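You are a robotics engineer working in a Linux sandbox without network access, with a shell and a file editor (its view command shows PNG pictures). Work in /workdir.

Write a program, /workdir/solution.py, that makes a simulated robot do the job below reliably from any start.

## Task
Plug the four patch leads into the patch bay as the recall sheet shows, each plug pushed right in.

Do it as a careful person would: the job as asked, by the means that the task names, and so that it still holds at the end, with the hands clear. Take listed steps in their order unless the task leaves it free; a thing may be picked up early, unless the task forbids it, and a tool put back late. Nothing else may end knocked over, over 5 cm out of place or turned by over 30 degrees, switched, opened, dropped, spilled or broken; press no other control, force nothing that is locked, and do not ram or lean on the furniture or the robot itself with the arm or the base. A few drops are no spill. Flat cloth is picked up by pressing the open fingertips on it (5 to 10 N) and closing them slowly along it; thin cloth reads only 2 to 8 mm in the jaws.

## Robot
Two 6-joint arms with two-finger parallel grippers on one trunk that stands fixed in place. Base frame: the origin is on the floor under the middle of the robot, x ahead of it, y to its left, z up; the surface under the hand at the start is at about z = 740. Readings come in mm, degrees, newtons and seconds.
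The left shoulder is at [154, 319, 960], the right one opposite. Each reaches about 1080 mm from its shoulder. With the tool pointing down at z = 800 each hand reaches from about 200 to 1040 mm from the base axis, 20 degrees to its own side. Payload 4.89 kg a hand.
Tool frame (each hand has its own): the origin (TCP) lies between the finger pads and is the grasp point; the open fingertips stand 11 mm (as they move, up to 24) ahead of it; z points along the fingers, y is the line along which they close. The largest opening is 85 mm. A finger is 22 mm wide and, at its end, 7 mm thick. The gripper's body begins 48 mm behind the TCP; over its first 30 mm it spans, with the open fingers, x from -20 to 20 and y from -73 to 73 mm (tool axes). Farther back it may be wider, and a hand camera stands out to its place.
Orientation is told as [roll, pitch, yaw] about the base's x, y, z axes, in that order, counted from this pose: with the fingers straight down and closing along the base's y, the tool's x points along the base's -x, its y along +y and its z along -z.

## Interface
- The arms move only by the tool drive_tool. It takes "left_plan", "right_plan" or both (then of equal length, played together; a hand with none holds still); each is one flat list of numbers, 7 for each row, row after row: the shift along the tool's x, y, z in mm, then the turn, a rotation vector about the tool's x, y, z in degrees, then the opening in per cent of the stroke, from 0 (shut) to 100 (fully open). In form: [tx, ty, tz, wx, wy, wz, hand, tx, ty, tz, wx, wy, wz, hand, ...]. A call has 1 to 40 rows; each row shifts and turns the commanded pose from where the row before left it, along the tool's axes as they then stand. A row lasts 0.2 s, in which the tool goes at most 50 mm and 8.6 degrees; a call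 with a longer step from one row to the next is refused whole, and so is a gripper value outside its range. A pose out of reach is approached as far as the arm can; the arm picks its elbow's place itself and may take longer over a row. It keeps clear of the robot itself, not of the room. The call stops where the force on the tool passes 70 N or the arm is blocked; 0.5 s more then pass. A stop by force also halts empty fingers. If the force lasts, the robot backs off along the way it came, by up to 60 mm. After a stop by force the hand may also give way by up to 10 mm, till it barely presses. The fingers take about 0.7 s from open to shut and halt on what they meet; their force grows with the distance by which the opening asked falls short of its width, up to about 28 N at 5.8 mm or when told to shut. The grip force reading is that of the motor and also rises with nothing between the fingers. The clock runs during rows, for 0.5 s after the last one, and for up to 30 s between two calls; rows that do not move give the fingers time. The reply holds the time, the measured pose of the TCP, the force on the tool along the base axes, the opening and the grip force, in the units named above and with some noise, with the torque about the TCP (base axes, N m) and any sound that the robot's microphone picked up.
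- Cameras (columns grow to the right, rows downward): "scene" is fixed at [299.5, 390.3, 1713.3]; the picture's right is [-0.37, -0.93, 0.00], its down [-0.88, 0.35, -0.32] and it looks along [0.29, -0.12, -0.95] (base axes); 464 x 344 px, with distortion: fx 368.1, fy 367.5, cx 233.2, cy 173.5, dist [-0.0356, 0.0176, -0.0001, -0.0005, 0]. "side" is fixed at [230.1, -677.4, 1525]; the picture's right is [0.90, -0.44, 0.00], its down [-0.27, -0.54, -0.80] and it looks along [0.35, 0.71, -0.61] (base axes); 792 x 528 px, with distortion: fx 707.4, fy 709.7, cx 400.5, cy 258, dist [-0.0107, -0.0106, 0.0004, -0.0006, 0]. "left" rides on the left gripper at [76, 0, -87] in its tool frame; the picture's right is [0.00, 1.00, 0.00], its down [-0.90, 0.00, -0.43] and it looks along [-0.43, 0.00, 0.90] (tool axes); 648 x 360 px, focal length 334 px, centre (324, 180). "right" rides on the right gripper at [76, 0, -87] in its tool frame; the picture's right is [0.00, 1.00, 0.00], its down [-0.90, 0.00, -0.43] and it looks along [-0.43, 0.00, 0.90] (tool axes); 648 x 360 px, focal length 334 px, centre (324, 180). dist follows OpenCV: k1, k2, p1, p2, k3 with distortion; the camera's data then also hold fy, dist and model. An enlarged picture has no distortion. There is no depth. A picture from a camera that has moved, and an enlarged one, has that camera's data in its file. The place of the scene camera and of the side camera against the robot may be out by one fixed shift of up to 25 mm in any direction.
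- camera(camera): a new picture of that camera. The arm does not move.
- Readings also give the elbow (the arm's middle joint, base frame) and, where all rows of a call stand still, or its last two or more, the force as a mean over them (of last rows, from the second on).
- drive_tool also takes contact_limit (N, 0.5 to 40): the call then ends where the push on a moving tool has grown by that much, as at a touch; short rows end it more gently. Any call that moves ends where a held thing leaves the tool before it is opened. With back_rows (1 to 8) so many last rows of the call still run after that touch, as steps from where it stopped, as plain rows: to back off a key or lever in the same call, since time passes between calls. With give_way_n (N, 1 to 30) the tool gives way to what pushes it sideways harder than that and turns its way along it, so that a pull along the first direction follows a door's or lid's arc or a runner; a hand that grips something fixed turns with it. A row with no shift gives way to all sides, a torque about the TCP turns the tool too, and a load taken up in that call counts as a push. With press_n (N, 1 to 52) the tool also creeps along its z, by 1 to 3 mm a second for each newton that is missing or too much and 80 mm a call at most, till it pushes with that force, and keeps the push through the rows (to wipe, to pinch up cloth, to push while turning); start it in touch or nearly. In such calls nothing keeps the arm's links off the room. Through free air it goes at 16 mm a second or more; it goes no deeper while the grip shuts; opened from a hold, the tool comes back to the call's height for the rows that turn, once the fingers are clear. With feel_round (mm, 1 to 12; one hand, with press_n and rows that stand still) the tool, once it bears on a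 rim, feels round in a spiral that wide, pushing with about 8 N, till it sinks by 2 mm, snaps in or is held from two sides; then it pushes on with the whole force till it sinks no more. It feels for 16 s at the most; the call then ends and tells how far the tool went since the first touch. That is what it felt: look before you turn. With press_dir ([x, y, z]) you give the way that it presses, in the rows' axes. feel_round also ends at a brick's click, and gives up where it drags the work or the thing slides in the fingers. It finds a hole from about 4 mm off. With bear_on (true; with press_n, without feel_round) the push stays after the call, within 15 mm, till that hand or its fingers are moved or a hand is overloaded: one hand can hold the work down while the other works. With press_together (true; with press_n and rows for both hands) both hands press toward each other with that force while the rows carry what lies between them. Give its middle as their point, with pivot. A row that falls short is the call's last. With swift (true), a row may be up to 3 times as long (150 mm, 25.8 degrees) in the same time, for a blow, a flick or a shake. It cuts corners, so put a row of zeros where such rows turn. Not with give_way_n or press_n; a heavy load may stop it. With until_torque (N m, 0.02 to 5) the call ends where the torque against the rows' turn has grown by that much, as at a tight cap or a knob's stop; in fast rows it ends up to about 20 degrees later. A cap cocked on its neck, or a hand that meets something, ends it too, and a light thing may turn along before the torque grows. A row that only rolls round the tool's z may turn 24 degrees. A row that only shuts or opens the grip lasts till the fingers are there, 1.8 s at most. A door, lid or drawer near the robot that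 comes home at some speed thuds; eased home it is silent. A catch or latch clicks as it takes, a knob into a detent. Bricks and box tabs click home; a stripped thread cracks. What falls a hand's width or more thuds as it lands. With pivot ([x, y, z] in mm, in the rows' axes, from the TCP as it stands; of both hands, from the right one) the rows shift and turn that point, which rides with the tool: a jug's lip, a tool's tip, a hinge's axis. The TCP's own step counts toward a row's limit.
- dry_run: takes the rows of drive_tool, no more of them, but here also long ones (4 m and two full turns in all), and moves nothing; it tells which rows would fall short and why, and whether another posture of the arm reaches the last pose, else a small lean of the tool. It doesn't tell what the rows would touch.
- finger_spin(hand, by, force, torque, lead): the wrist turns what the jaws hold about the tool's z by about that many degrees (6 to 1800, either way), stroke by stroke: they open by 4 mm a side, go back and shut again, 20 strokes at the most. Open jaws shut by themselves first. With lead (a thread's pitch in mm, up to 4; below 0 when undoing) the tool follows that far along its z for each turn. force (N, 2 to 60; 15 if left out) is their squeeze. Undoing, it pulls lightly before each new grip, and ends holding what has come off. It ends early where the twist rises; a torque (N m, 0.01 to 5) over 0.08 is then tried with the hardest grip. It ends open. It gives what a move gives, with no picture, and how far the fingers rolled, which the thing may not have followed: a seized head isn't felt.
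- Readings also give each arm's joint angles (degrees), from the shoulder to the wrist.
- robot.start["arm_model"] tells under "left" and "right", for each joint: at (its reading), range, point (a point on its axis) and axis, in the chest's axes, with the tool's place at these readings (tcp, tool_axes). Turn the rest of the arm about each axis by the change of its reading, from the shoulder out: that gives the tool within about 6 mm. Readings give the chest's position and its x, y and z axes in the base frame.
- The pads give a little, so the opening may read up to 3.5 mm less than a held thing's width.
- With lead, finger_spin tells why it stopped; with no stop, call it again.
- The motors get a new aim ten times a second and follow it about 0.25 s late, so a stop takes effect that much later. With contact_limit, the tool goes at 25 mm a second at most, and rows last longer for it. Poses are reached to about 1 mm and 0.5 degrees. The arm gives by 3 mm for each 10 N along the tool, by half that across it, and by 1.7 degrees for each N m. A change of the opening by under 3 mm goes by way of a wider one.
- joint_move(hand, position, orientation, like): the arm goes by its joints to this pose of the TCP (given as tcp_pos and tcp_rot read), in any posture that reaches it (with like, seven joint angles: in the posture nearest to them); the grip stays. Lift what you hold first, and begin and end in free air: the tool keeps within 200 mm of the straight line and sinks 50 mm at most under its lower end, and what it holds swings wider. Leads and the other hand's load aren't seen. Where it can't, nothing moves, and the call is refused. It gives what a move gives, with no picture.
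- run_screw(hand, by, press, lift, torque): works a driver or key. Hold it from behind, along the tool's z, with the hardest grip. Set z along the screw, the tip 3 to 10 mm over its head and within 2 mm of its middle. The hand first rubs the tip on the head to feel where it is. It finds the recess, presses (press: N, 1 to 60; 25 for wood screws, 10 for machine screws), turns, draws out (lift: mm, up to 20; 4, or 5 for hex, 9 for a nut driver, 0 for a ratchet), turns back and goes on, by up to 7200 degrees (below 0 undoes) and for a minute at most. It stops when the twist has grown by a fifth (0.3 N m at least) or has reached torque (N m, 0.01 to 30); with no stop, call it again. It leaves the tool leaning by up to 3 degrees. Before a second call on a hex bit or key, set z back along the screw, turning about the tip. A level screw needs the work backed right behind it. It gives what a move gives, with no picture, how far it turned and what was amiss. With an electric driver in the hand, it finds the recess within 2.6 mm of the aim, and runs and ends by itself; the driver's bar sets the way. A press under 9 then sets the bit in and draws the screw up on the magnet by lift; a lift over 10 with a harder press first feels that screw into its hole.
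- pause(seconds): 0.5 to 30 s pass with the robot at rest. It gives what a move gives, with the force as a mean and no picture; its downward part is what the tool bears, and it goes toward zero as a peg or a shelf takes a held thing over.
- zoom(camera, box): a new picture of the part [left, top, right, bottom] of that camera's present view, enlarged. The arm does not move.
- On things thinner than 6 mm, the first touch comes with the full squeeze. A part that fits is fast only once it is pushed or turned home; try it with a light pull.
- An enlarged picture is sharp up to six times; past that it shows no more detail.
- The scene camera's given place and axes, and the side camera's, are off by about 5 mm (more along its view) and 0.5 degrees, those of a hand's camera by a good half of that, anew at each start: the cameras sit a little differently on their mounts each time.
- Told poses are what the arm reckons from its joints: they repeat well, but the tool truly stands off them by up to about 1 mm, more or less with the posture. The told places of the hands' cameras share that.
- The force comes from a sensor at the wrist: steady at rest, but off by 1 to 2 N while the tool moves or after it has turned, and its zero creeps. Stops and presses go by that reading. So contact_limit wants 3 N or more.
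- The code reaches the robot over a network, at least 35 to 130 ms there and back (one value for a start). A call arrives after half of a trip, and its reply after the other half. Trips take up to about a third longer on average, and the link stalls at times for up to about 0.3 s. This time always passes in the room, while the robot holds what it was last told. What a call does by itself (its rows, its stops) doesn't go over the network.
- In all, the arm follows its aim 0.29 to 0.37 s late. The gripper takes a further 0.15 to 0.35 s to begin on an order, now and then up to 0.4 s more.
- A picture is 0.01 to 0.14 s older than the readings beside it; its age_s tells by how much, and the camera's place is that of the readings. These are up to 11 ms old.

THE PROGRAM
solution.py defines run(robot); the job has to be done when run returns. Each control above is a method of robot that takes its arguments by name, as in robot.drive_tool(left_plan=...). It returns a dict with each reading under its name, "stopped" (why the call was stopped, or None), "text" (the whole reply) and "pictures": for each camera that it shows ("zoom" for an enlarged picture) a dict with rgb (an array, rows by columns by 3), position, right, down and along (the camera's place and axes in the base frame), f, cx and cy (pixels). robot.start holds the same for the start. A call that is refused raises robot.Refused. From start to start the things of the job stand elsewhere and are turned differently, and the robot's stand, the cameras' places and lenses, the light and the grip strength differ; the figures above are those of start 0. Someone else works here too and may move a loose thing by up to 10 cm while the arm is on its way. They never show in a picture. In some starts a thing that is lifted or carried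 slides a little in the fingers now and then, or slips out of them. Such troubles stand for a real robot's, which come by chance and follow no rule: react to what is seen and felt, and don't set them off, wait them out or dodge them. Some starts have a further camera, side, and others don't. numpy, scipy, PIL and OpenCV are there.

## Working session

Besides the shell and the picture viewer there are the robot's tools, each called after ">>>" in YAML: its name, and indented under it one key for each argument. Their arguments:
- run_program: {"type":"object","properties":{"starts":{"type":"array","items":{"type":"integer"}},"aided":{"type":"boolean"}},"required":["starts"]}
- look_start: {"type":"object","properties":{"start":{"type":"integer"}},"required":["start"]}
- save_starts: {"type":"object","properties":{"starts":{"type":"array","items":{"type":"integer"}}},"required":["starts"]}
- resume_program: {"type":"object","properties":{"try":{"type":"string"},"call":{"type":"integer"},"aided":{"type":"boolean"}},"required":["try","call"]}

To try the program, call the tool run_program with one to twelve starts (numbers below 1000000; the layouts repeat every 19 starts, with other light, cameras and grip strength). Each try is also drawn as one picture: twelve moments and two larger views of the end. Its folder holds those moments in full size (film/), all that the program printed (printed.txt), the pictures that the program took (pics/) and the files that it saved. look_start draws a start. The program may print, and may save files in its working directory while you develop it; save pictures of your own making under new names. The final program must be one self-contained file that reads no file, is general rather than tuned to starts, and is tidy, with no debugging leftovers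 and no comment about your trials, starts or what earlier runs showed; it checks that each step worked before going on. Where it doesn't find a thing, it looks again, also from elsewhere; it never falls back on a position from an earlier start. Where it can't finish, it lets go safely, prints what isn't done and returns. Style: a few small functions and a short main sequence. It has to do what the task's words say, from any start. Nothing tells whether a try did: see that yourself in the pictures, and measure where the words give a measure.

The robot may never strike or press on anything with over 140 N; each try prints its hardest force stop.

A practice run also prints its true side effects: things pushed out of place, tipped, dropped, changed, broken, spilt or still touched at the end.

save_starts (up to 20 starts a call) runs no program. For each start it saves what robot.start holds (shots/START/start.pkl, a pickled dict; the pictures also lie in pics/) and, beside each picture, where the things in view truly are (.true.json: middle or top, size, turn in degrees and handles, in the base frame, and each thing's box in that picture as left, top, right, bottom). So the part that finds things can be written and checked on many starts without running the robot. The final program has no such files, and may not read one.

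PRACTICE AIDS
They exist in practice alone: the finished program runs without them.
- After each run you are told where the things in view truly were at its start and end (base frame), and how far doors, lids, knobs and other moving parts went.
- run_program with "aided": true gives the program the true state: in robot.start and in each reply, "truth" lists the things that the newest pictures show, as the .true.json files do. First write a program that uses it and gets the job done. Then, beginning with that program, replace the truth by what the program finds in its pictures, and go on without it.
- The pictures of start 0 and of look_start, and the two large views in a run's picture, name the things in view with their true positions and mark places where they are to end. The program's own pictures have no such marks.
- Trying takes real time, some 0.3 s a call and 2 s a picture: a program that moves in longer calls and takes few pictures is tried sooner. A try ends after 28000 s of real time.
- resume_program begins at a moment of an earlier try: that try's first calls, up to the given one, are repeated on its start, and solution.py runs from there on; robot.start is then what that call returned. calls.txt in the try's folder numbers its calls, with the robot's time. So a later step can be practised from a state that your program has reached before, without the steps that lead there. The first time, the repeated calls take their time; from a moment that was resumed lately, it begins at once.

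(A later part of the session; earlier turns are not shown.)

>>> run_program:
  starts: [0,1,2,3,5,6,7,9,11,14,16,18]
  aided: true

```text
start 0: the program ran to its end; ended at 35 s after 19 calls; force stops 0; side effects: none; picture: runs/005_start0/film.png
truly, at the start (base frame, mm): red patch lead middle [734.0, 390.0, 744.0]; red plug middle [623.0, 363.0, 748.0], turned -152.0 degrees; red plug middle [619.0, 410.0, 747.0], turned 114.0 degrees; yellow patch lead middle [792.0, 533.0, 744.0]; yellow plug middle [694.0, 473.0, 747.0], turned -98.0 degrees; yellow plug middle [677.0, 518.0, 747.0], turned 124.0 degrees; blue patch lead middle [584.0, 335.0, 744.0]; blue plug middle [596.0, 221.0, 747.0], turned -119.0 degrees; blue plug middle [548.0, 226.0, 747.0], turned 156.0 degrees; green patch lead middle [537.0, 201.0, 744.0]; green plug middle [528.0, 85.0, 747.0], turned -67.0 degrees; green plug middle [482.0, 99.0, 747.0], turned -105.0 degrees; slider cap middle [540.0, -50.0, 747.0], turned -90.0 degrees; thumb nut middle [475.0, -50.0, 747.0], turned 90.0 degrees; oscillator module middle [670.0, -50.0, 763.0], turned -90.0 degrees; thumb nut middle [540.0, -105.0, 747.0], turned 90.0 degrees
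truly, at the end (base frame, mm): red patch lead middle [734.0, 390.0, 744.0]; red plug middle [623.0, 363.0, 748.0], turned -152.0 degrees; red plug middle [619.0, 410.0, 747.0], turned 114.0 degrees; yellow patch lead middle [792.0, 533.0, 744.0]; yellow plug middle [694.0, 473.0, 747.0], turned -98.0 degrees; yellow plug middle [677.0, 518.0, 747.0], turned 124.0 degrees; blue patch lead middle [584.0, 335.0, 744.0]; blue plug middle [596.0, 221.0, 747.0], turned -119.0 degrees; blue plug middle [548.0, 226.0, 747.0], turned 156.0 degrees; green patch lead middle [537.0, 201.0, 744.0]; green plug middle [528.0, 85.0, 747.0], turned -67.0 degrees; green plug middle [482.0, 99.0, 747.0], turned -105.0 degrees; patch bay middle [718.0, 198.0, 766.0], turned -78.0 degrees; power board middle [535.0, -315.0, 747.0], turned -88.0 degrees; thumb nut middle [475.0, -160.0, 747.0], turned 90.0 degrees
174.4 854. ] [ -0.1 -19.9  11.9] F [0.3 0.3 0.2] w 85.2 J [ 14  28   0 109 155  98  24]   
   . 21.5 l [709.3 168.2 873.2] [ 0.3  9.8 72.1] F [-0.8  0.   0.5] w 85.2 J [  7  35   0  85 117  80  79]   
   . 24.6 l [699.9 182.9 865.7] [-0.2  9.7 12. ] F [ 0.1 -0.4  0.4] w 85.2 J [  8  37   0  80 108  86  20]   
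DBG calib [717.3 197.4 790.5  11.6   0.5   2.3  -3.9  -0.1   0.    0.1] [10, 10, 9, 10, 8] 0.08495497606652691 0.1439320174175749
BAY [np.float64(717.3042845666081), np.float64(197.41543316693415), np.float64(790.5295193090731)] 11.620422255795523 [np.float64(0.499531221314785), np.float64(2.267489949173668), np.float64(-3.9344728991160474), np.float64(-0.14811011534165877), np.float64(0.0410543412958007), np.float64(0.05363543465351449)]
   . 29.7 l [423.1 138.2 993.6] [-0.1  5.3  0. ] F [ 0.  -0.3 -0.1] w 85.2 J [ 20  -1   0 112 106  88  20]   
   . 32.2 l [443.  317.1 992.2] [0.2 5.1 0.1] F [ 0.1 -0.2  0. ] w 85.2 J [ -4 -10   0 120 105  90  -4]   
   . 34.9 l [553.  457.3 991.6] [-0.3  4.8 -0.5] F [ 0.3 -0.2  0. ] w 85.2 J [-19   4   0 107 107  91 -20]   
TRUTH [{'name': 'red patch lead', 'centre': [734.0, 390.0, 744.0], 'corners': [[653.0, 411.0, 747.0], [657.0, 363.0, 747.0], [802.0, 381.0, 743.0], [801.0, 406.0, 742.0]]}, {'name': 'red plug', 'centre': [623.0, 363.0, 748.0], 'tilt': 92, 'yaw': -152.0}, {'name': 'red plug', 'centre': [619.0, 410.0, 747.0], 'tilt': 90, 'yaw': 114.0}, {'name': 'yellow patch lead', 'centre': [792.0, 533.0, 744.0], 'corners': [[709.0, 529.0, 747.0], [726.0, 484.0, 747.0], [857.0, 540.0, 742.0], [849.0, 566.0, 742.0]]}, {'name': 'yellow plug', 'centre': [694.0, 473.0, 747.0], 'tilt': 90, 'yaw': -98.0}, {'name': 'yellow plug', 'centre': [677.0, 518.0, 747.0], 'tilt': 90, 'yaw': 124.0}, {'name': 'blue patch lead', 'centre': [584.0, 335.0, 744.0], 'corners': [[552.0, 260.0, 747.0], [600.0, 254.0, 747.0], [606.0, 396.0, 742.0], [571.0, 394.0, 743.0]]}, {'name': 'blue plug', 'centre': [596.0, 221.0, 747.0], 'tilt': 90, 'yaw': -119.0}, {'name': 'blue plug', 'centre': [548.0, 226.0, 747.0], 'tilt': 90, 'yaw': 156.0}, {'name': 'green patch lead',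 'centre': [537.0, 201.0, 744.0], 'corners': [[492.0, 132.0, 747.0], [538.0, 118.0, 747.0], [571.0, 250.0, 743.0], [532.0, 265.0, 743.0]]}, {'name': 'green plug', 'centre': [528.0, 85.0, 747.0], 'tilt': 90, 'yaw': -67.0}, {'name': 'green plug', 'centre': [482.0, 99.0, 747.0], 'tilt': 90, 'yaw': -105.0}, {'name': 'patch bay', 'centre': [718.0, 198.0, 766.0], 'tilt': 0, 'yaw': -78.0}]

start 1: the program ran to its end; ended at 35 s after 19 calls; force stops 0; side effects: none; picture: runs/005_start1/film.png
truly, at the start (base frame, mm): red patch lead middle [680.0, 480.0, 744.0]; red plug middle [596.0, 402.0, 747.0], turned -84.0 degrees; red plug middle [571.0, 443.0, 747.0], turned -107.0 degrees; yellow patch lead middle [750.0, 571.0, 744.0]; yellow plug middle [640.0, 537.0, 747.0], turned -112.0 degrees; yellow plug middle [636.0, 585.0, 747.0], turned 110.0 degrees; blue patch lead middle [591.0, 255.0, 744.0]; blue plug middle [639.0, 150.0, 747.0], turned -147.0 degrees; blue plug middle [593.0, 139.0, 747.0], turned -8.0 degrees; green patch lead middle [527.0, 209.0, 744.0]; green plug middle [539.0, 94.0, 747.0], turned -19.0 degrees; green plug middle [492.0, 100.0, 747.0], turned -20.0 degrees; thumb nut middle [525.0, 0.0, 747.0], turned 90.0 degrees; slider cap middle [590.0, 0.0, 747.0], turned -90.0 degrees; knob middle [525.0, -55.0, 748.0], turned -90.0 degrees; thumb nut middle [590.0, -55.0, 747.0], turned 90.0 degrees
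truly, at the end (base frame, mm): red patch lead middle [680.0, 480.0, 744.0]; red plug middle [596.0, 402.0, 747.0], turned -84.0 degrees; red plug middle [571.0, 443.0, 747.0], turned -107.0 degrees; yellow patch lead middle [750.0, 571.0, 744.0]; yellow plug middle [640.0, 537.0, 747.0], turned -112.0 degrees; yellow plug middle [636.0, 585.0, 747.0], turned 110.0 degrees; blue patch lead middle [591.0, 255.0, 744.0]; blue plug middle [639.0, 150.0, 747.0], turned -147.0 degrees; blue plug middle [593.0, 139.0, 747.0], turned -8.0 degrees; green patch lead middle [527.0, 209.0, 744.0]; green plug middle [539.0, 94.0, 747.0], turned -19.0 degrees; green plug middle [492.0, 100.0, 747.0], turned -20.0 degrees; patch bay middle [757.0, 232.0, 766.0], turned -92.0 degrees; power board middle [585.0, -265.0, 747.0], turned -88.0 degrees
.7 852.8] [ -0.2 -20.1  -2.9] F [-0.3 -0.2  0.7] w 85.3 J [  5  31   0 104 155  91   2]   
   . 20.8 l [766.9 205.6 874.4] [-0.1 10.  56.9] F [-1.2  1.9  0.7] w 85.3 J [  4  41   0  72 109  81  60]   
   . 23.8 l [761.5 223.7 865.7] [ 0.  10.1 -2.9] F [ 0.3 -1.2  0.7] w 85.3 J [  5  44   0  68 102  90   2]   
DBG calib [757.1 232.  788.5  -2.1   0.7  -0.6  -2.9   0.    0.2  -0.1] [10, 9, 10, 9, 10] 0.08867927566782896 0.296928272667255
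BAY [np.float64(757.1241946032746), np.float64(232.00447706596032), np.float64(788.4742337058846)] -2.1222317663022054 [np.float64(0.6936682734424676), np.float64(-0.6085206261105459), np.float64(-2.865791980850017), np.float64(0.020674910351035938), np.float64(0.2415366274335709), np.float64(-0.07980052086121174)]
   . 29.4 l [461.5 172.4 988.9] [0.  4.8 0. ] F [-0.9  0.2 -0.6] w 85.3 J [ 14   1   0 111 107  89  14]   
   . 32.0 l [481.8 351.4 990.5] [0.2 5.  0. ] F [-0.8 -0.8 -0.3] w 85.3 J [ -8  -5   0 116 106  91  -8]   
   . 34.4 l [592.1 492.  989.8] [-0.1  5.2 -0.1] F [ 0.1 -0.9  0.7] w 85.3 J [-21  10   0 100 106  92 -21]   
TRUTH [{'name': 'red patch lead', 'centre': [680.0, 480.0, 744.0], 'corners': [[600.0, 460.0, 747.0], [625.0, 419.0, 747.0], [745.0, 504.0, 742.0], [732.0, 526.0, 742.0]]}, {'name': 'red plug', 'centre': [596.0, 402.0, 747.0], 'tilt': 90, 'yaw': -84.0}, {'name': 'red plug', 'centre': [571.0, 443.0, 747.0], 'tilt': 90, 'yaw': -107.0}, {'name': 'yellow patch lead', 'centre': [750.0, 571.0, 744.0], 'corners': [[669.0, 588.0, 747.0], [674.0, 540.0, 747.0], [815.0, 561.0, 742.0], [814.0, 589.0, 742.0]]}, {'name': 'yellow plug', 'centre': [640.0, 537.0, 747.0], 'tilt': 90, 'yaw': -112.0}, {'name': 'yellow plug', 'centre': [636.0, 585.0, 747.0], 'tilt': 90, 'yaw': 110.0}, {'name': 'blue patch lead', 'centre': [591.0, 255.0, 744.0], 'corners': [[561.0, 307.0, 743.0], [586.0, 172.0, 747.0], [631.0, 183.0, 747.0], [593.0, 320.0, 742.0]]}, {'name': 'blue plug', 'centre': [639.0, 150.0, 747.0], 'tilt': 90, 'yaw': -147.0}, {'name': 'blue plug', 'centre': [593.0, 139.0, 747.0], 'tilt': 90, 'yaw': -8.0}, {'name': 'green patch lead', 'centre': [527.0, 209.0, 744.0], 'corners': [[496.0, 134.0, 747.0], [543.0, 127.0, 747.0], [552.0, 264.0, 743.0], [511.0, 273.0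, 743.0]]}, {'name': 'green plug', 'centre': [539.0, 94.0, 747.0], 'tilt': 90, 'yaw': -19.0}, {'name': 'green plug', 'centre': [492.0, 100.0, 747.0], 'tilt': 90, 'yaw': -20.0}, {'name': 'patch bay', 'centre': [757.0, 232.0, 766.0], 'tilt': 0, 'yaw': -92.0}]

start 2: the program ran to its end; ended at 33 s after 19 calls; force stops 0; side effects: none; picture: runs/005_start2/film.png
truly, at the start (base frame, mm): red patch lead middle [880.0, 326.0, 744.0]; red plug middle [783.0, 277.0, 747.0], turned -105.0 degrees; red plug middle [775.0, 324.0, 747.0], turned 110.0 degrees; yellow patch lead middle [739.0, 359.0, 744.0]; yellow plug middle [621.0, 358.0, 747.0], turned -117.0 degrees; yellow plug middle [638.0, 403.0, 747.0], turned 77.0 degrees; blue patch lead middle [663.0, 183.0, 744.0]; blue plug middle [688.0, 71.0, 747.0], turned -130.0 degrees; blue plug middle [639.0, 71.0, 747.0], turned -48.0 degrees; green patch lead middle [572.0, 169.0, 744.0]; green plug middle [602.0, 58.0, 747.0], turned -44.0 degrees; green plug middle [554.0, 55.0, 747.0], turned -44.0 degrees; thumb nut middle [575.0, -100.0, 747.0], turned 90.0 degrees; slider cap middle [640.0, -100.0, 747.0], turned -90.0 degrees; knob middle [575.0, -155.0, 748.0], turned -90.0 degrees; thumb nut middle [640.0, -155.0, 747.0], turned 90.0 degrees
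truly, at the end (base frame, mm): red patch lead middle [880.0, 326.0, 744.0]; red plug middle [783.0, 277.0, 747.0], turned -105.0 degrees; red plug middle [775.0, 324.0, 747.0], turned 110.0 degrees; yellow patch lead middle [739.0, 359.0, 744.0]; yellow plug middle [621.0, 358.0, 747.0], turned -117.0 degrees; yellow plug middle [638.0, 403.0, 747.0], turned 77.0 degrees; blue patch lead middle [663.0, 183.0, 744.0]; blue plug middle [688.0, 71.0, 747.0], turned -130.0 degrees; blue plug middle [639.0, 71.0, 747.0], turned -48.0 degrees; green patch lead middle [572.0, 169.0, 744.0]; green plug middle [602.0, 58.0, 747.0], turned -44.0 degrees; green plug middle [554.0, 55.0, 747.0], turned -44.0 degrees; patch bay middle [784.0, 122.0, 766.0], turned -83.0 degrees; power board middle [635.0, -365.0, 747.0], turned -88.0 degrees; thumb nut middle [575.0, -210.0, 747.0], turned 90.0 degrees
110.6 852.9] [ -0.3 -20.    6. ] F [-0.2  0.2  0.2] w 85.1 J [ 17  38   0  92 148  97  21]   
   . 20.2 l [784.4  97.6 874.8] [-0.1  9.7 65.8] F [-2.  -6.1 -1. ] w 85.1 J [ 11  47   0  62 107  81  77]   
   . 23.1 l [777.1 114.2 864.9] [-0.2 10.1  6.3] F [ 0.1 -1.2  0.3] w 85.1 J [12 51  0 55 96 87 18]   
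DBG calib [784.5 121.9 789.5   6.8  -0.3  -0.2  -1.2  -0.1  -0.1   0.1] [10, 10, 9, 10, 8] 0.057915679348369054 0.10813106753002795
BAY [np.float64(784.464732374319), np.float64(121.93901986681958), np.float64(789.4722333365868)] 6.775484494110857 [np.float64(-0.3279674421317813), np.float64(-0.2026007289756326), np.float64(-1.2358531885720985), np.float64(-0.10198957887757568), np.float64(-0.06963390540931555), np.float64(0.11342813493419453)]
   . 28.6 l [489.3  62.1 990.4] [ 0.   5.1 -0.1] F [ 0.3 -0.6  0.2] w 85.1 J [ 25  12   0  98 106  88  25]   
   . 30.9 l [509.5 242.  991.6] [ 0.2  5.  -0.1] F [ 0.2 -0.4  0.1] w 85.1 J [  5   3   0 109 106  90   5]   
   . 33.2 l [620.  382.3 991.5] [ 0.2  5.  -0.1] F [ 0.1 -0.3 -0.4] w 85.1 J [-10  13   0  96 105  91 -10]   
TRUTH [{'name': 'red patch lead', 'centre': [880.0, 326.0, 744.0], 'corners': [[817.0, 283.0, 747.0], [910.0, 280.0, 743.0], [919.0, 371.0, 743.0], [808.0, 330.0, 747.0]]}, {'name': 'red plug', 'centre': [783.0, 277.0, 747.0], 'tilt': 90, 'yaw': -105.0}, {'name': 'red plug', 'centre': [775.0, 324.0, 747.0], 'tilt': 90, 'yaw': 110.0}, {'name': 'yellow patch lead', 'centre': [739.0, 359.0, 744.0], 'corners': [[653.0, 346.0, 747.0], [801.0, 342.0, 743.0], [802.0, 373.0, 743.0], [670.0, 391.0, 747.0]]}, {'name': 'yellow plug', 'centre': [621.0, 358.0, 747.0], 'tilt': 90, 'yaw': -117.0}, {'name': 'yellow plug', 'centre': [638.0, 403.0, 747.0], 'tilt': 90, 'yaw': 77.0}, {'name': 'blue patch lead', 'centre': [663.0, 183.0, 744.0], 'corners': [[645.0, 241.0, 743.0], [639.0, 105.0, 747.0], [688.0, 105.0, 747.0], [679.0, 246.0, 742.0]]}, {'name': 'blue plug', 'centre': [688.0, 71.0, 747.0], 'tilt': 90, 'yaw': -130.0}, {'name': 'blue plug', 'centre': [639.0, 71.0, 747.0], 'tilt': 90, 'yaw': -48.0}, {'name': 'green patch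 lead', 'centre': [572.0, 169.0, 744.0], 'corners': [[546.0, 229.0, 743.0], [552.0, 89.0, 747.0], [600.0, 92.0, 747.0], [587.0, 228.0, 743.0]]}, {'name': 'green plug', 'centre': [602.0, 58.0, 747.0], 'tilt': 90, 'yaw': -44.0}, {'name': 'green plug', 'centre': [554.0, 55.0, 747.0], 'tilt': 90, 'yaw': -44.0}, {'name': 'patch bay', 'centre': [784.0, 122.0, 766.0], 'tilt': 0, 'yaw': -83.0}]

start 3: the program ran to its end; ended at 32 s after 19 calls; force stops 0; side effects: none; picture: runs/005_start3/film.png
truly, at the start (base frame, mm): red patch lead middle [841.0, 304.0, 744.0]; red plug middle [726.0, 308.0, 747.0], turned -130.0 degrees; red plug middle [737.0, 355.0, 747.0], turned -144.0 degrees; yellow patch lead middle [786.0, 416.0, 744.0]; yellow plug middle [671.0, 404.0, 747.0], turned -124.0 degrees; yellow plug middle [676.0, 452.0, 747.0], turned 99.0 degrees; blue patch lead middle [656.0, 216.0, 744.0]; blue plug middle [683.0, 104.0, 747.0], turned -139.0 degrees; blue plug middle [635.0, 103.0, 748.0], turned -116.0 degrees; green patch lead middle [615.0, 103.0, 744.0]; green plug middle [661.0, -5.0, 747.0], turned -39.0 degrees; green plug middle [614.0, 0.0, 747.0], turned -137.0 degrees; thumb nut middle [575.0, -100.0, 747.0], turned 90.0 degrees; knob middle [575.0, -155.0, 748.0], turned -90.0 degrees; slider cap middle [640.0, -100.0, 747.0], turned -90.0 degrees; thumb nut middle [640.0, -155.0, 747.0], turned 90.0 degrees
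truly, at the end (base frame, mm): red patch lead middle [841.0, 304.0, 744.0]; red plug middle [726.0, 308.0, 747.0], turned -130.0 degrees; red plug middle [737.0, 355.0, 747.0], turned -144.0 degrees; yellow patch lead middle [786.0, 416.0, 744.0]; yellow plug middle [671.0, 404.0, 747.0], turned -124.0 degrees; yellow plug middle [676.0, 452.0, 747.0], turned 99.0 degrees; blue patch lead middle [656.0, 216.0, 744.0]; blue plug middle [683.0, 104.0, 747.0], turned -139.0 degrees; blue plug middle [635.0, 103.0, 748.0], turned -116.0 degrees; green patch lead middle [615.0, 103.0, 744.0]; green plug middle [661.0, -5.0, 747.0], turned -39.0 degrees; green plug middle [614.0, 0.0, 747.0], turned -137.0 degrees; patch bay middle [799.0, 129.0, 766.0], turned -93.0 degrees; power board middle [635.0, -365.0, 747.0], turned -88.0 degrees; thumb nut middle [575.0, -210.0, 747.0], turned 90.0 degrees
 l [741.  138.7 853.5] [  0.  -20.1  -3.5] F [1.4 0.7 0. ] w 85.1 J [ 13  36   0  94 150  93   9]   
   . 19.8 l [789.9 118.8 874.3] [ 0.1 10.1 57.1] F [ 1.6  2.9 -2.2] w 85.1 J [ 10  48   0  60 104  81  66]   
   . 22.7 l [784.7 136.2 865.2] [-0.3 10.  -2.7] F [ 0.5 -0.7  0.5] w 85.1 J [11 51  0 54 96 88  8]   
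DBG calib [799.2 129.8 789.2  -3.1  -2.1   0.8  -0.2   0.1  -0.2  -0.2] [10, 10, 9, 10, 8] 0.07577991357617615 0.1458325389795206
BAY [np.float64(799.2011395370995), np.float64(129.77782551774823), np.float64(789.2408185348437)] -3.1422121999574966 [np.float64(-2.1037322414742876), np.float64(0.7530299860822045), np.float64(-0.19293055985228708), np.float64(0.05268117898383024), np.float64(-0.15730971328043863), np.float64(-0.23458327845973323)]
   . 27.5 l [504.   70.6 989.9] [ 0.1  5.2 -0.5] F [1.  0.3 0.5] w 85.1 J [ 24  14   0  96 105  88  23]   
   . 29.8 l [523.5 249.8 991.4] [0.3 4.9 0. ] F [ 1.5 -0.1  0.6] w 85.1 J [  4   4   0 107 106  90   4]   
   . 32.1 l [633.7 390.1 990.3] [0.2 4.9 0.5] F [0.4 0.1 0.2] w 85.1 J [-10  15   0  94 105  91 -10]   
TRUTH [{'name': 'red patch lead', 'centre': [841.0, 304.0, 744.0], 'corners': [[759.0, 300.0, 747.0], [904.0, 276.0, 742.0], [910.0, 300.0, 742.0], [770.0, 346.0, 747.0]]}, {'name': 'red plug', 'centre': [726.0, 308.0, 747.0], 'tilt': 90, 'yaw': -130.0}, {'name': 'red plug', 'centre': [737.0, 355.0, 747.0], 'tilt': 90, 'yaw': -144.0}, {'name': 'yellow patch lead', 'centre': [786.0, 416.0, 744.0], 'corners': [[705.0, 401.0, 747.0], [842.0, 389.0, 743.0], [852.0, 420.0, 742.0], [710.0, 448.0, 747.0]]}, {'name': 'yellow plug', 'centre': [671.0, 404.0, 747.0], 'tilt': 90, 'yaw': -124.0}, {'name': 'yellow plug', 'centre': [676.0, 452.0, 747.0], 'tilt': 90, 'yaw': 99.0}, {'name': 'blue patch lead', 'centre': [656.0, 216.0, 744.0], 'corners': [[635.0, 273.0, 743.0], [634.0, 137.0, 747.0], [682.0, 138.0, 747.0], [670.0, 279.0, 742.0]]}, {'name': 'blue plug', 'centre': [683.0, 104.0, 747.0], 'tilt': 90, 'yaw': -139.0}, {'name': 'blue plug', 'centre': [635.0, 103.0, 748.0], 'tilt': 91, 'yaw': -116.0}, {'name': 'green patch lead',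 'centre': [615.0, 103.0, 744.0], 'corners': [[571.0, 155.0, 743.0], [617.0, 34.0, 747.0], [665.0, 29.0, 747.0], [598.0, 166.0, 743.0]]}, {'name': 'green plug', 'centre': [661.0, -5.0, 747.0], 'tilt': 90, 'yaw': -39.0}, {'name': 'green plug', 'centre': [614.0, 0.0, 747.0], 'tilt': 90, 'yaw': -137.0}, {'name': 'patch bay', 'centre': [799.0, 129.0, 766.0], 'tilt': 0, 'yaw': -93.0}]

start 5: the program ran to its end; ended at 34 s after 19 calls; force stops 0; side effects: none; picture: runs/005_start5/film.png
truly, at the start (base frame, mm): red patch lead middle [664.0, 267.0, 745.0]; red plug middle [551.0, 294.0, 747.0], turned -29.0 degrees; red plug middle [571.0, 332.0, 747.0], turned -1.0 degrees; yellow patch lead middle [813.0, 480.0, 744.0]; yellow plug middle [722.0, 408.0, 747.0], turned -91.0 degrees; yellow plug middle [701.0, 451.0, 747.0], turned 131.0 degrees; blue patch lead middle [625.0, 310.0, 744.0]; blue plug middle [637.0, 196.0, 747.0], turned 136.0 degrees; blue plug middle [588.0, 200.0, 748.0], turned -135.0 degrees; green patch lead middle [506.0, 124.0, 744.0]; green plug middle [570.0, 29.0, 747.0], turned -25.0 degrees; green plug middle [526.0, 11.0, 747.0], turned -26.0 degrees; slider cap middle [590.0, -100.0, 747.0], turned -90.0 degrees; thumb nut middle [525.0, -100.0, 747.0], turned 90.0 degrees; thumb nut middle [590.0, -155.0, 747.0], turned 90.0 degrees; oscillator module middle [720.0, -100.0, 763.0], turned -90.0 degrees
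truly, at the end (base frame, mm): red patch lead middle [664.0, 267.0, 745.0]; red plug middle [551.0, 294.0, 747.0], turned -29.0 degrees; red plug middle [571.0, 332.0, 747.0], turned -1.0 degrees; yellow patch lead middle [813.0, 480.0, 744.0]; yellow plug middle [722.0, 408.0, 747.0], turned -91.0 degrees; yellow plug middle [701.0, 451.0, 747.0], turned 131.0 degrees; blue patch lead middle [625.0, 310.0, 744.0]; blue plug middle [637.0, 196.0, 747.0], turned 136.0 degrees; blue plug middle [588.0, 200.0, 748.0], turned -135.0 degrees; green patch lead middle [506.0, 124.0, 744.0]; green plug middle [570.0, 29.0, 747.0], turned -25.0 degrees; green plug middle [526.0, 11.0, 747.0], turned -26.0 degrees; patch bay middle [743.0, 168.0, 767.0], turned -93.0 degrees; power board middle [585.0, -365.0, 747.0], turned -88.0 degrees; thumb nut middle [525.0, -210.0, 747.0], turned 90.0 degrees
688.3 166.8 853.2] [  0.  -20.1  -3.3] F [-0.3  1.1 -0.9] w 85.1 J [ 12  30   0 105 155  93   8]   
   . 20.2 l [736.9 147.1 874.5] [ 0.  10.1 56.9] F [2.4 1.9 1.7] w 85.1 J [  8  40   0  75 111  81  65]   
   . 23.3 l [732.3 164.9 865.2] [ 0.2 10.2 -2.7] F [-0.9 -1.1  0.5] w 85.1 J [ 10  43   0  70 103  89   7]   
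DBG calib [742.1 167.6 790.1  -2.9  -3.1  -0.4   6.    0.1  -0.4  -0.5] [10, 10, 9, 8, 8] 0.16072933619786056 0.2823726242240868
BAY [np.float64(742.1269417545175), np.float64(167.6030211102718), np.float64(790.0917598357998)] -2.8802994622763625 [np.float64(-3.0632182188123087), np.float64(-0.369936683083907), np.float64(6.020741348625435), np.float64(0.08488343968393573), np.float64(-0.3600698233435908), np.float64(-0.514879890500849)]
   . 28.7 l [446.2 108.5 990.3] [-0.1  4.8 -0.1] F [-0.9 -0.1  0.4] w 85.1 J [ 22   4   0 108 107  88  22]   
   . 31.1 l [467.8 287.6 992.2] [-0.1  5.  -0.1] F [-0.2 -0.3  0.4] w 85.1 J [  0  -5   0 116 106  90   0]   
   . 33.6 l [576.7 427.6 991.6] [0.4 5.1 0. ] F [ 0.1 -0.4  0.2] w 85.1 J [-15   8   0 103 106  92 -15]   
TRUTH [{'name': 'red patch lead', 'centre': [664.0, 267.0, 745.0], 'corners': [[582.0, 279.0, 748.0], [719.0, 227.0, 742.0], [732.0, 249.0, 742.0], [603.0, 320.0, 749.0]]}, {'name': 'red plug', 'centre': [551.0, 294.0, 747.0], 'tilt': 88, 'yaw': -29.0}, {'name': 'red plug', 'centre': [571.0, 332.0, 747.0], 'tilt': 87, 'yaw': -1.0}, {'name': 'yellow patch lead', 'centre': [813.0, 480.0, 744.0], 'corners': [[731.0, 466.0, 747.0], [753.0, 423.0, 747.0], [877.0, 493.0, 742.0], [866.0, 519.0, 742.0]]}, {'name': 'yellow plug', 'centre': [722.0, 408.0, 747.0], 'tilt': 90, 'yaw': -91.0}, {'name': 'yellow plug', 'centre': [701.0, 451.0, 747.0], 'tilt': 90, 'yaw': 131.0}, {'name': 'blue patch lead', 'centre': [625.0, 310.0, 744.0], 'corners': [[592.0, 234.0, 747.0], [641.0, 229.0, 748.0], [648.0, 371.0, 743.0], [613.0, 369.0, 743.0]]}, {'name': 'blue plug', 'centre': [637.0, 196.0, 747.0], 'tilt': 89, 'yaw': 136.0}, {'name': 'blue plug', 'centre': [588.0, 200.0, 748.0], 'tilt': 91, 'yaw': -135.0}, {'name': 'green patch lead',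 'centre': [506.0, 124.0, 744.0], 'corners': [[462.0, 172.0, 743.0], [513.0, 43.0, 747.0], [558.0, 60.0, 747.0], [502.0, 185.0, 743.0]]}, {'name': 'green plug', 'centre': [570.0, 29.0, 747.0], 'tilt': 90, 'yaw': -25.0}, {'name': 'green plug', 'centre': [526.0, 11.0, 747.0], 'tilt': 90, 'yaw': -26.0}, {'name': 'patch bay', 'centre': [743.0, 168.0, 767.0], 'tilt': 1, 'yaw': -93.0}]

start 6: the program ran to its end; ended at 34 s after 19 calls; force stops 0; side effects: none; picture: runs/005_start6/film.png
truly, at the start (base frame, mm): red patch lead middle [704.0, 468.0, 745.0]; red plug middle [608.0, 401.0, 747.0], turned 114.0 degrees; red plug middle [594.0, 444.0, 747.0], turned 118.0 degrees; yellow patch lead middle [688.0, 524.0, 745.0]; yellow plug middle [579.0, 507.0, 747.0], turned -73.0 degrees; yellow plug middle [572.0, 544.0, 747.0], turned -92.0 degrees; blue patch lead middle [637.0, 286.0, 744.0]; blue plug middle [644.0, 172.0, 747.0], turned -153.0 degrees; blue plug middle [597.0, 179.0, 747.0], turned -42.0 degrees; green patch lead middle [565.0, 262.0, 744.0]; green plug middle [550.0, 148.0, 747.0], turned -67.0 degrees; green plug middle [505.0, 164.0, 747.0], turned -75.0 degrees; thumb nut middle [525.0, 0.0, 747.0], turned 90.0 degrees; slider cap middle [590.0, 0.0, 747.0], turned -90.0 degrees; knob middle [525.0, -55.0, 748.0], turned -90.0 degrees; thumb nut middle [590.0, -55.0, 747.0], turned 90.0 degrees
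truly, at the end (base frame, mm): red patch lead middle [704.0, 468.0, 745.0]; red plug middle [608.0, 401.0, 747.0], turned 114.0 degrees; red plug middle [594.0, 444.0, 747.0], turned 118.0 degrees; yellow patch lead middle [688.0, 524.0, 745.0]; yellow plug middle [579.0, 507.0, 747.0], turned -73.0 degrees; yellow plug middle [572.0, 544.0, 747.0], turned -92.0 degrees; blue patch lead middle [637.0, 286.0, 744.0]; blue plug middle [644.0, 172.0, 747.0], turned -153.0 degrees; blue plug middle [597.0, 179.0, 747.0], turned -42.0 degrees; green patch lead middle [565.0, 262.0, 744.0]; green plug middle [550.0, 148.0, 747.0], turned -67.0 degrees; green plug middle [505.0, 164.0, 747.0], turned -75.0 degrees; patch bay middle [758.0, 253.0, 766.0], turned -106.0 degrees; power board middle [585.0, -265.0, 747.0], turned -88.0 degrees; recall sheet middle [985.0, 353.0, 873.0], turned -85.0 degrees
2 265.7 853.5] [  0.4 -19.9 -18.2] F [0.5 0.  1.4] w 85.2 J [  0  29   0 108 156  84 -18]   
   . 20.6 l [752.8 233.6 874. ] [ 0.  10.  41.9] F [-1.1  1.  -0.6] w 85.2 J [  2  40   0  74 107  83  43]   
   . 23.6 l [751.9 251.8 865.2] [ -0.3  10.1 -17.8] F [-0.2  0.3 -0.4] w 85.2 J [  4  42   0  71 104  92 -14]   
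DBG calib [757.9 251.6 790.4 -16.6   0.7  -0.8  -5.3   0.1  -0.    0.2] [10, 10, 8, 10, 8] 0.10865217335724253 0.3145098570936093
BAY [np.float64(757.8919042166007), np.float64(251.64098276613728), np.float64(790.386636322151)] -16.5960320366847 [np.float64(0.6883442164391729), np.float64(-0.7627124176913876), np.float64(-5.3417033785220225), np.float64(0.04822114662741467), np.float64(-0.019902104845457038), np.float64(0.16613820888942243)]
   . 29.1 l [462.8 192.5 991.6] [ 0.2  4.9 -0.3] F [0.3 0.5 0.2] w 85.2 J [ 12   0   0 112 107  89  12]   
   . 31.4 l [482.9 371.7 991.7] [0.  5.1 0.2] F [0.7 0.8 0. ] w 85.2 J [-11  -5   0 116 106  91 -11]   
   . 33.8 l [593.  511.8 991.5] [0.  5.1 0.2] F [-0.8  0.8 -0.2] w 85.2 J [-23  11   0 100 106  92 -23]   
TRUTH [{'name': 'red patch lead', 'centre': [704.0, 468.0, 745.0], 'corners': [[625.0, 459.0, 747.0], [639.0, 414.0, 747.0], [771.0, 481.0, 747.0], [758.0, 508.0, 749.0]]}, {'name': 'red plug', 'centre': [608.0, 401.0, 747.0], 'tilt': 90, 'yaw': 114.0}, {'name': 'red plug', 'centre': [594.0, 444.0, 747.0], 'tilt': 90, 'yaw': 118.0}, {'name': 'yellow patch lead', 'centre': [688.0, 524.0, 745.0], 'corners': [[613.0, 504.0, 748.0], [750.0, 507.0, 744.0], [751.0, 539.0, 742.0], [606.0, 544.0, 747.0]]}, {'name': 'yellow plug', 'centre': [579.0, 507.0, 747.0], 'tilt': 88, 'yaw': -73.0}, {'name': 'yellow plug', 'centre': [572.0, 544.0, 747.0], 'tilt': 90, 'yaw': -92.0}, {'name': 'blue patch lead', 'centre': [637.0, 286.0, 744.0], 'corners': [[602.0, 212.0, 747.0], [649.0, 205.0, 747.0], [663.0, 346.0, 742.0], [628.0, 346.0, 743.0]]}, {'name': 'blue plug', 'centre': [644.0, 172.0, 747.0], 'tilt': 90, 'yaw': -153.0}, {'name': 'blue plug', 'centre': [597.0, 179.0, 747.0], 'tilt': 90, 'yaw': -42.0}, {'name': 'green patch lead', 'centre':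 [565.0, 262.0, 744.0], 'corners': [[516.0, 196.0, 747.0], [561.0, 180.0, 747.0], [601.0, 311.0, 743.0], [563.0, 327.0, 743.0]]}, {'name': 'green plug', 'centre': [550.0, 148.0, 747.0], 'tilt': 90, 'yaw': -67.0}, {'name': 'green plug', 'centre': [505.0, 164.0, 747.0], 'tilt': 90, 'yaw': -75.0}, {'name': 'patch bay', 'centre': [758.0, 253.0, 766.0], 'tilt': 0, 'yaw': -106.0}]

start 7: the program ran to its end; ended at 33 s after 19 calls; force stops 0; side effects: none; picture: runs/005_start7/film.png
truly, at the start (base frame, mm): red patch lead middle [794.0, 392.0, 745.0]; red plug middle [694.0, 335.0, 747.0], turned -35.0 degrees; red plug middle [678.0, 381.0, 747.0], turned -76.0 degrees; yellow patch lead middle [973.0, 524.0, 744.0]; yellow plug middle [877.0, 460.0, 747.0], turned -104.0 degrees; yellow plug middle [860.0, 504.0, 747.0], turned 130.0 degrees; blue patch lead middle [753.0, 335.0, 748.0]; blue plug middle [787.0, 229.0, 747.0], turned 24.0 degrees; blue plug middle [748.0, 228.0, 749.0], turned 9.0 degrees; green patch lead middle [658.0, 169.0, 744.0]; green plug middle [701.0, 61.0, 747.0], turned -38.0 degrees; green plug middle [653.0, 54.0, 747.0], turned -38.0 degrees; thumb nut middle [675.0, -50.0, 747.0], turned 90.0 degrees; knob middle [675.0, -105.0, 748.0], turned -90.0 degrees; thumb nut middle [675.0, -160.0, 747.0], turned 90.0 degrees; slider cap middle [740.0, -50.0, 747.0], turned -90.0 degrees
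truly, at the end (base frame, mm): red patch lead middle [794.0, 392.0, 745.0]; red plug middle [694.0, 335.0, 747.0], turned -35.0 degrees; red plug middle [678.0, 381.0, 747.0], turned -76.0 degrees; yellow patch lead middle [973.0, 524.0, 744.0]; yellow plug middle [877.0, 460.0, 747.0], turned -104.0 degrees; yellow plug middle [860.0, 504.0, 747.0], turned 130.0 degrees; blue patch lead middle [753.0, 335.0, 748.0]; blue plug middle [787.0, 229.0, 747.0], turned 24.0 degrees; blue plug middle [748.0, 228.0, 749.0], turned 9.0 degrees; green patch lead middle [658.0, 169.0, 744.0]; green plug middle [701.0, 61.0, 747.0], turned -38.0 degrees; green plug middle [653.0, 54.0, 747.0], turned -38.0 degrees; patch bay middle [906.0, 215.0, 766.0], turned -90.0 degrees
7.0 l [842.9 220.2 853.2] [  0.  -20.4   0. ] F [0.8 0.8 0.1] w 85.1 J [  5  44   0  80 144  92   5]   
   . 20.1 l [891.6 202.5 874.4] [ 0.2 10.1 60. ] F [-1.4  1.5  3.4] w 85.1 J [ 3 61  0 35 92 81 63]   
   . 23.0 l [885.9 219.7 864.7] [-0.1 10.   0.2] F [ 0.1  0.1 -0.5] w 85.1 J [ 4 67  0 25 81 89  4]   
DBG calib [905.6 215.4 788.5  -0.6  -0.5   0.1  -4.8  -0.5   0.3  -0.2] [10, 10, 8, 6, 8] 0.09799982149563391 0.20115188110519605
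BAY [np.float64(905.5630252573624), np.float64(215.43599870897717), np.float64(788.4595554925119)] -0.6264722119078977 [np.float64(-0.4703885053074677), np.float64(0.07371480135115709), np.float64(-4.803046697570699), np.float64(-0.497689567851822), np.float64(0.2920681030697322), np.float64(-0.17548881626277382)]
   . 28.0 l [610.9 156.5 989.9] [ 0.3  5.2 -0.1] F [ 1.4 -0.5 -0.1] w 85.1 J [ 13  20   0  88 103  89  12]   
   . 30.3 l [630.6 334.7 989.9] [-0.2  5.  -0.1] F [ 0.4 -0.2 -0.4] w 85.1 J [ -5  15   0  94 104  90  -5]   
   . 32.6 l [740.4 476.5 989.4] [-0.2  5.  -0.1] F [ 0.7  0.1 -0.5] w 85.1 J [-16  30   0  74  98  91 -16]   
TRUTH [{'name': 'red patch lead', 'centre': [794.0, 392.0, 745.0], 'corners': [[711.0, 390.0, 747.0], [726.0, 345.0, 748.0], [862.0, 401.0, 743.0], [855.0, 425.0, 743.0]]}, {'name': 'red plug', 'centre': [694.0, 335.0, 747.0], 'tilt': 88, 'yaw': -35.0}, {'name': 'red plug', 'centre': [678.0, 381.0, 747.0], 'tilt': 90, 'yaw': -76.0}, {'name': 'yellow patch lead', 'centre': [973.0, 524.0, 744.0], 'corners': [[891.0, 517.0, 747.0], [909.0, 472.0, 747.0], [1038.0, 532.0, 742.0], [1030.0, 559.0, 742.0]]}, {'name': 'yellow plug', 'centre': [877.0, 460.0, 747.0], 'tilt': 90, 'yaw': -104.0}, {'name': 'yellow plug', 'centre': [860.0, 504.0, 747.0], 'tilt': 90, 'yaw': 130.0}, {'name': 'blue patch lead', 'centre': [753.0, 335.0, 748.0], 'corners': [[727.0, 393.0, 755.0], [753.0, 261.0, 746.0], [773.0, 260.0, 747.0], [760.0, 395.0, 746.0]]}, {'name': 'blue plug', 'centre': [787.0, 229.0, 747.0], 'tilt': 90, 'yaw': 24.0}, {'name': 'blue plug', 'centre': [748.0, 228.0, 749.0], 'tilt': 95, 'yaw': 9.0}, {'name': 'green patch lead', 'centre': [658.0, 169.0, 744.0], 'corners': [[626.0, 225.0, 743.0], [648.0, 87.0, 747.0], [695.0, 95.0, 747.0], [668.0, 229.0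, 743.0]]}, {'name': 'green plug', 'centre': [701.0, 61.0, 747.0], 'tilt': 90, 'yaw': -38.0}, {'name': 'green plug', 'centre': [653.0, 54.0, 747.0], 'tilt': 90, 'yaw': -38.0}, {'name': 'patch bay', 'centre': [906.0, 215.0, 766.0], 'tilt': 0, 'yaw': -90.0}]

start 9: the program ran to its end; ended at 33 s after 19 calls; force stops 0; side effects: none; picture: runs/005_start9/film.png
truly, at the start (base frame, mm): red patch lead middle [840.0, 335.0, 744.0]; red plug middle [728.0, 309.0, 747.0], turned -110.0 degrees; red plug middle [727.0, 356.0, 747.0], turned -154.0 degrees; yellow patch lead middle [921.0, 448.0, 744.0]; yellow plug middle [806.0, 437.0, 747.0], turned -124.0 degrees; yellow plug middle [812.0, 484.0, 747.0], turned 98.0 degrees; blue patch lead middle [686.0, 254.0, 744.0]; blue plug middle [740.0, 153.0, 747.0], turned -95.0 degrees; blue plug middle [695.0, 139.0, 747.0], turned -160.0 degrees; green patch lead middle [673.0, 130.0, 744.0]; green plug middle [708.0, 18.0, 747.0], turned -22.0 degrees; green plug middle [661.0, 30.0, 747.0], turned -174.0 degrees; thumb nut middle [625.0, -100.0, 747.0], turned 90.0 degrees; knob middle [625.0, -155.0, 748.0], turned -90.0 degrees; slider cap middle [690.0, -100.0, 747.0], turned -90.0 degrees; thumb nut middle [690.0, -155.0, 747.0], turned 90.0 degrees
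truly, at the end (base frame, mm): red patch lead middle [840.0, 335.0, 744.0]; red plug middle [728.0, 309.0, 747.0], turned -110.0 degrees; red plug middle [727.0, 356.0, 747.0], turned -154.0 degrees; yellow patch lead middle [921.0, 448.0, 744.0]; yellow plug middle [806.0, 437.0, 747.0], turned -124.0 degrees; yellow plug middle [812.0, 484.0, 747.0], turned 98.0 degrees; blue patch lead middle [686.0, 254.0, 744.0]; blue plug middle [740.0, 153.0, 747.0], turned -95.0 degrees; blue plug middle [695.0, 139.0, 747.0], turned -160.0 degrees; green patch lead middle [673.0, 130.0, 744.0]; green plug middle [708.0, 18.0, 747.0], turned -22.0 degrees; green plug middle [661.0, 30.0, 747.0], turned -174.0 degrees; patch bay middle [854.0, 143.0, 766.0], turned -83.0 degrees
7.4 l [799.8 115.3 853.4] [  0.1 -20.    5.8] F [-0.3  0.   1. ] w 85.2 J [ 15  44   0  80 142  97  20]   
   . 20.5 l [850.3 102.2 874.1] [ 0.1 10.2 65.9] F [-0.8  0.4  2.7] w 85.2 J [10 58  0 43 98 80 76]   
   . 23.5 l [843.3 119.4 865.1] [ 0.  10.   6.3] F [-0.4 -0.4  1.1] w 85.2 J [11 63  0 33 86 87 17]   
DBG calib [853.2 142.2 789.2   7.2   0.8   2.1  -1.5   0.3  -0.1   0.1] [10, 10, 9, 9, 9] 0.08616015820399525 0.1465495876439582
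BAY [np.float64(853.2249331312601), np.float64(142.1458745805519), np.float64(789.2305091055421)] 7.1771151083158315 [np.float64(0.8164269641204002), np.float64(2.1306691307959538), np.float64(-1.5010150361104009), np.float64(0.3241280471360643), np.float64(-0.1252725688899287), np.float64(0.06649484831339761)]
   . 28.5 l [557.4  83.  989.6] [ 0.4  4.9 -0.1] F [-0.5  0.4  0.3] w 85.2 J [ 21  18   0  90 104  89  20]   
   . 30.8 l [578.5 262.7 989.9] [-0.4  5.  -0.2] F [-0.1 -0.2  0.6] w 85.2 J [  2  11   0 100 106  89   2]   
   . 33.1 l [687.7 402.  991.4] [0.1 4.9 0.3] F [-0.6  0.   0.2] w 85.2 J [-10  22   0  85 102  91 -10]   
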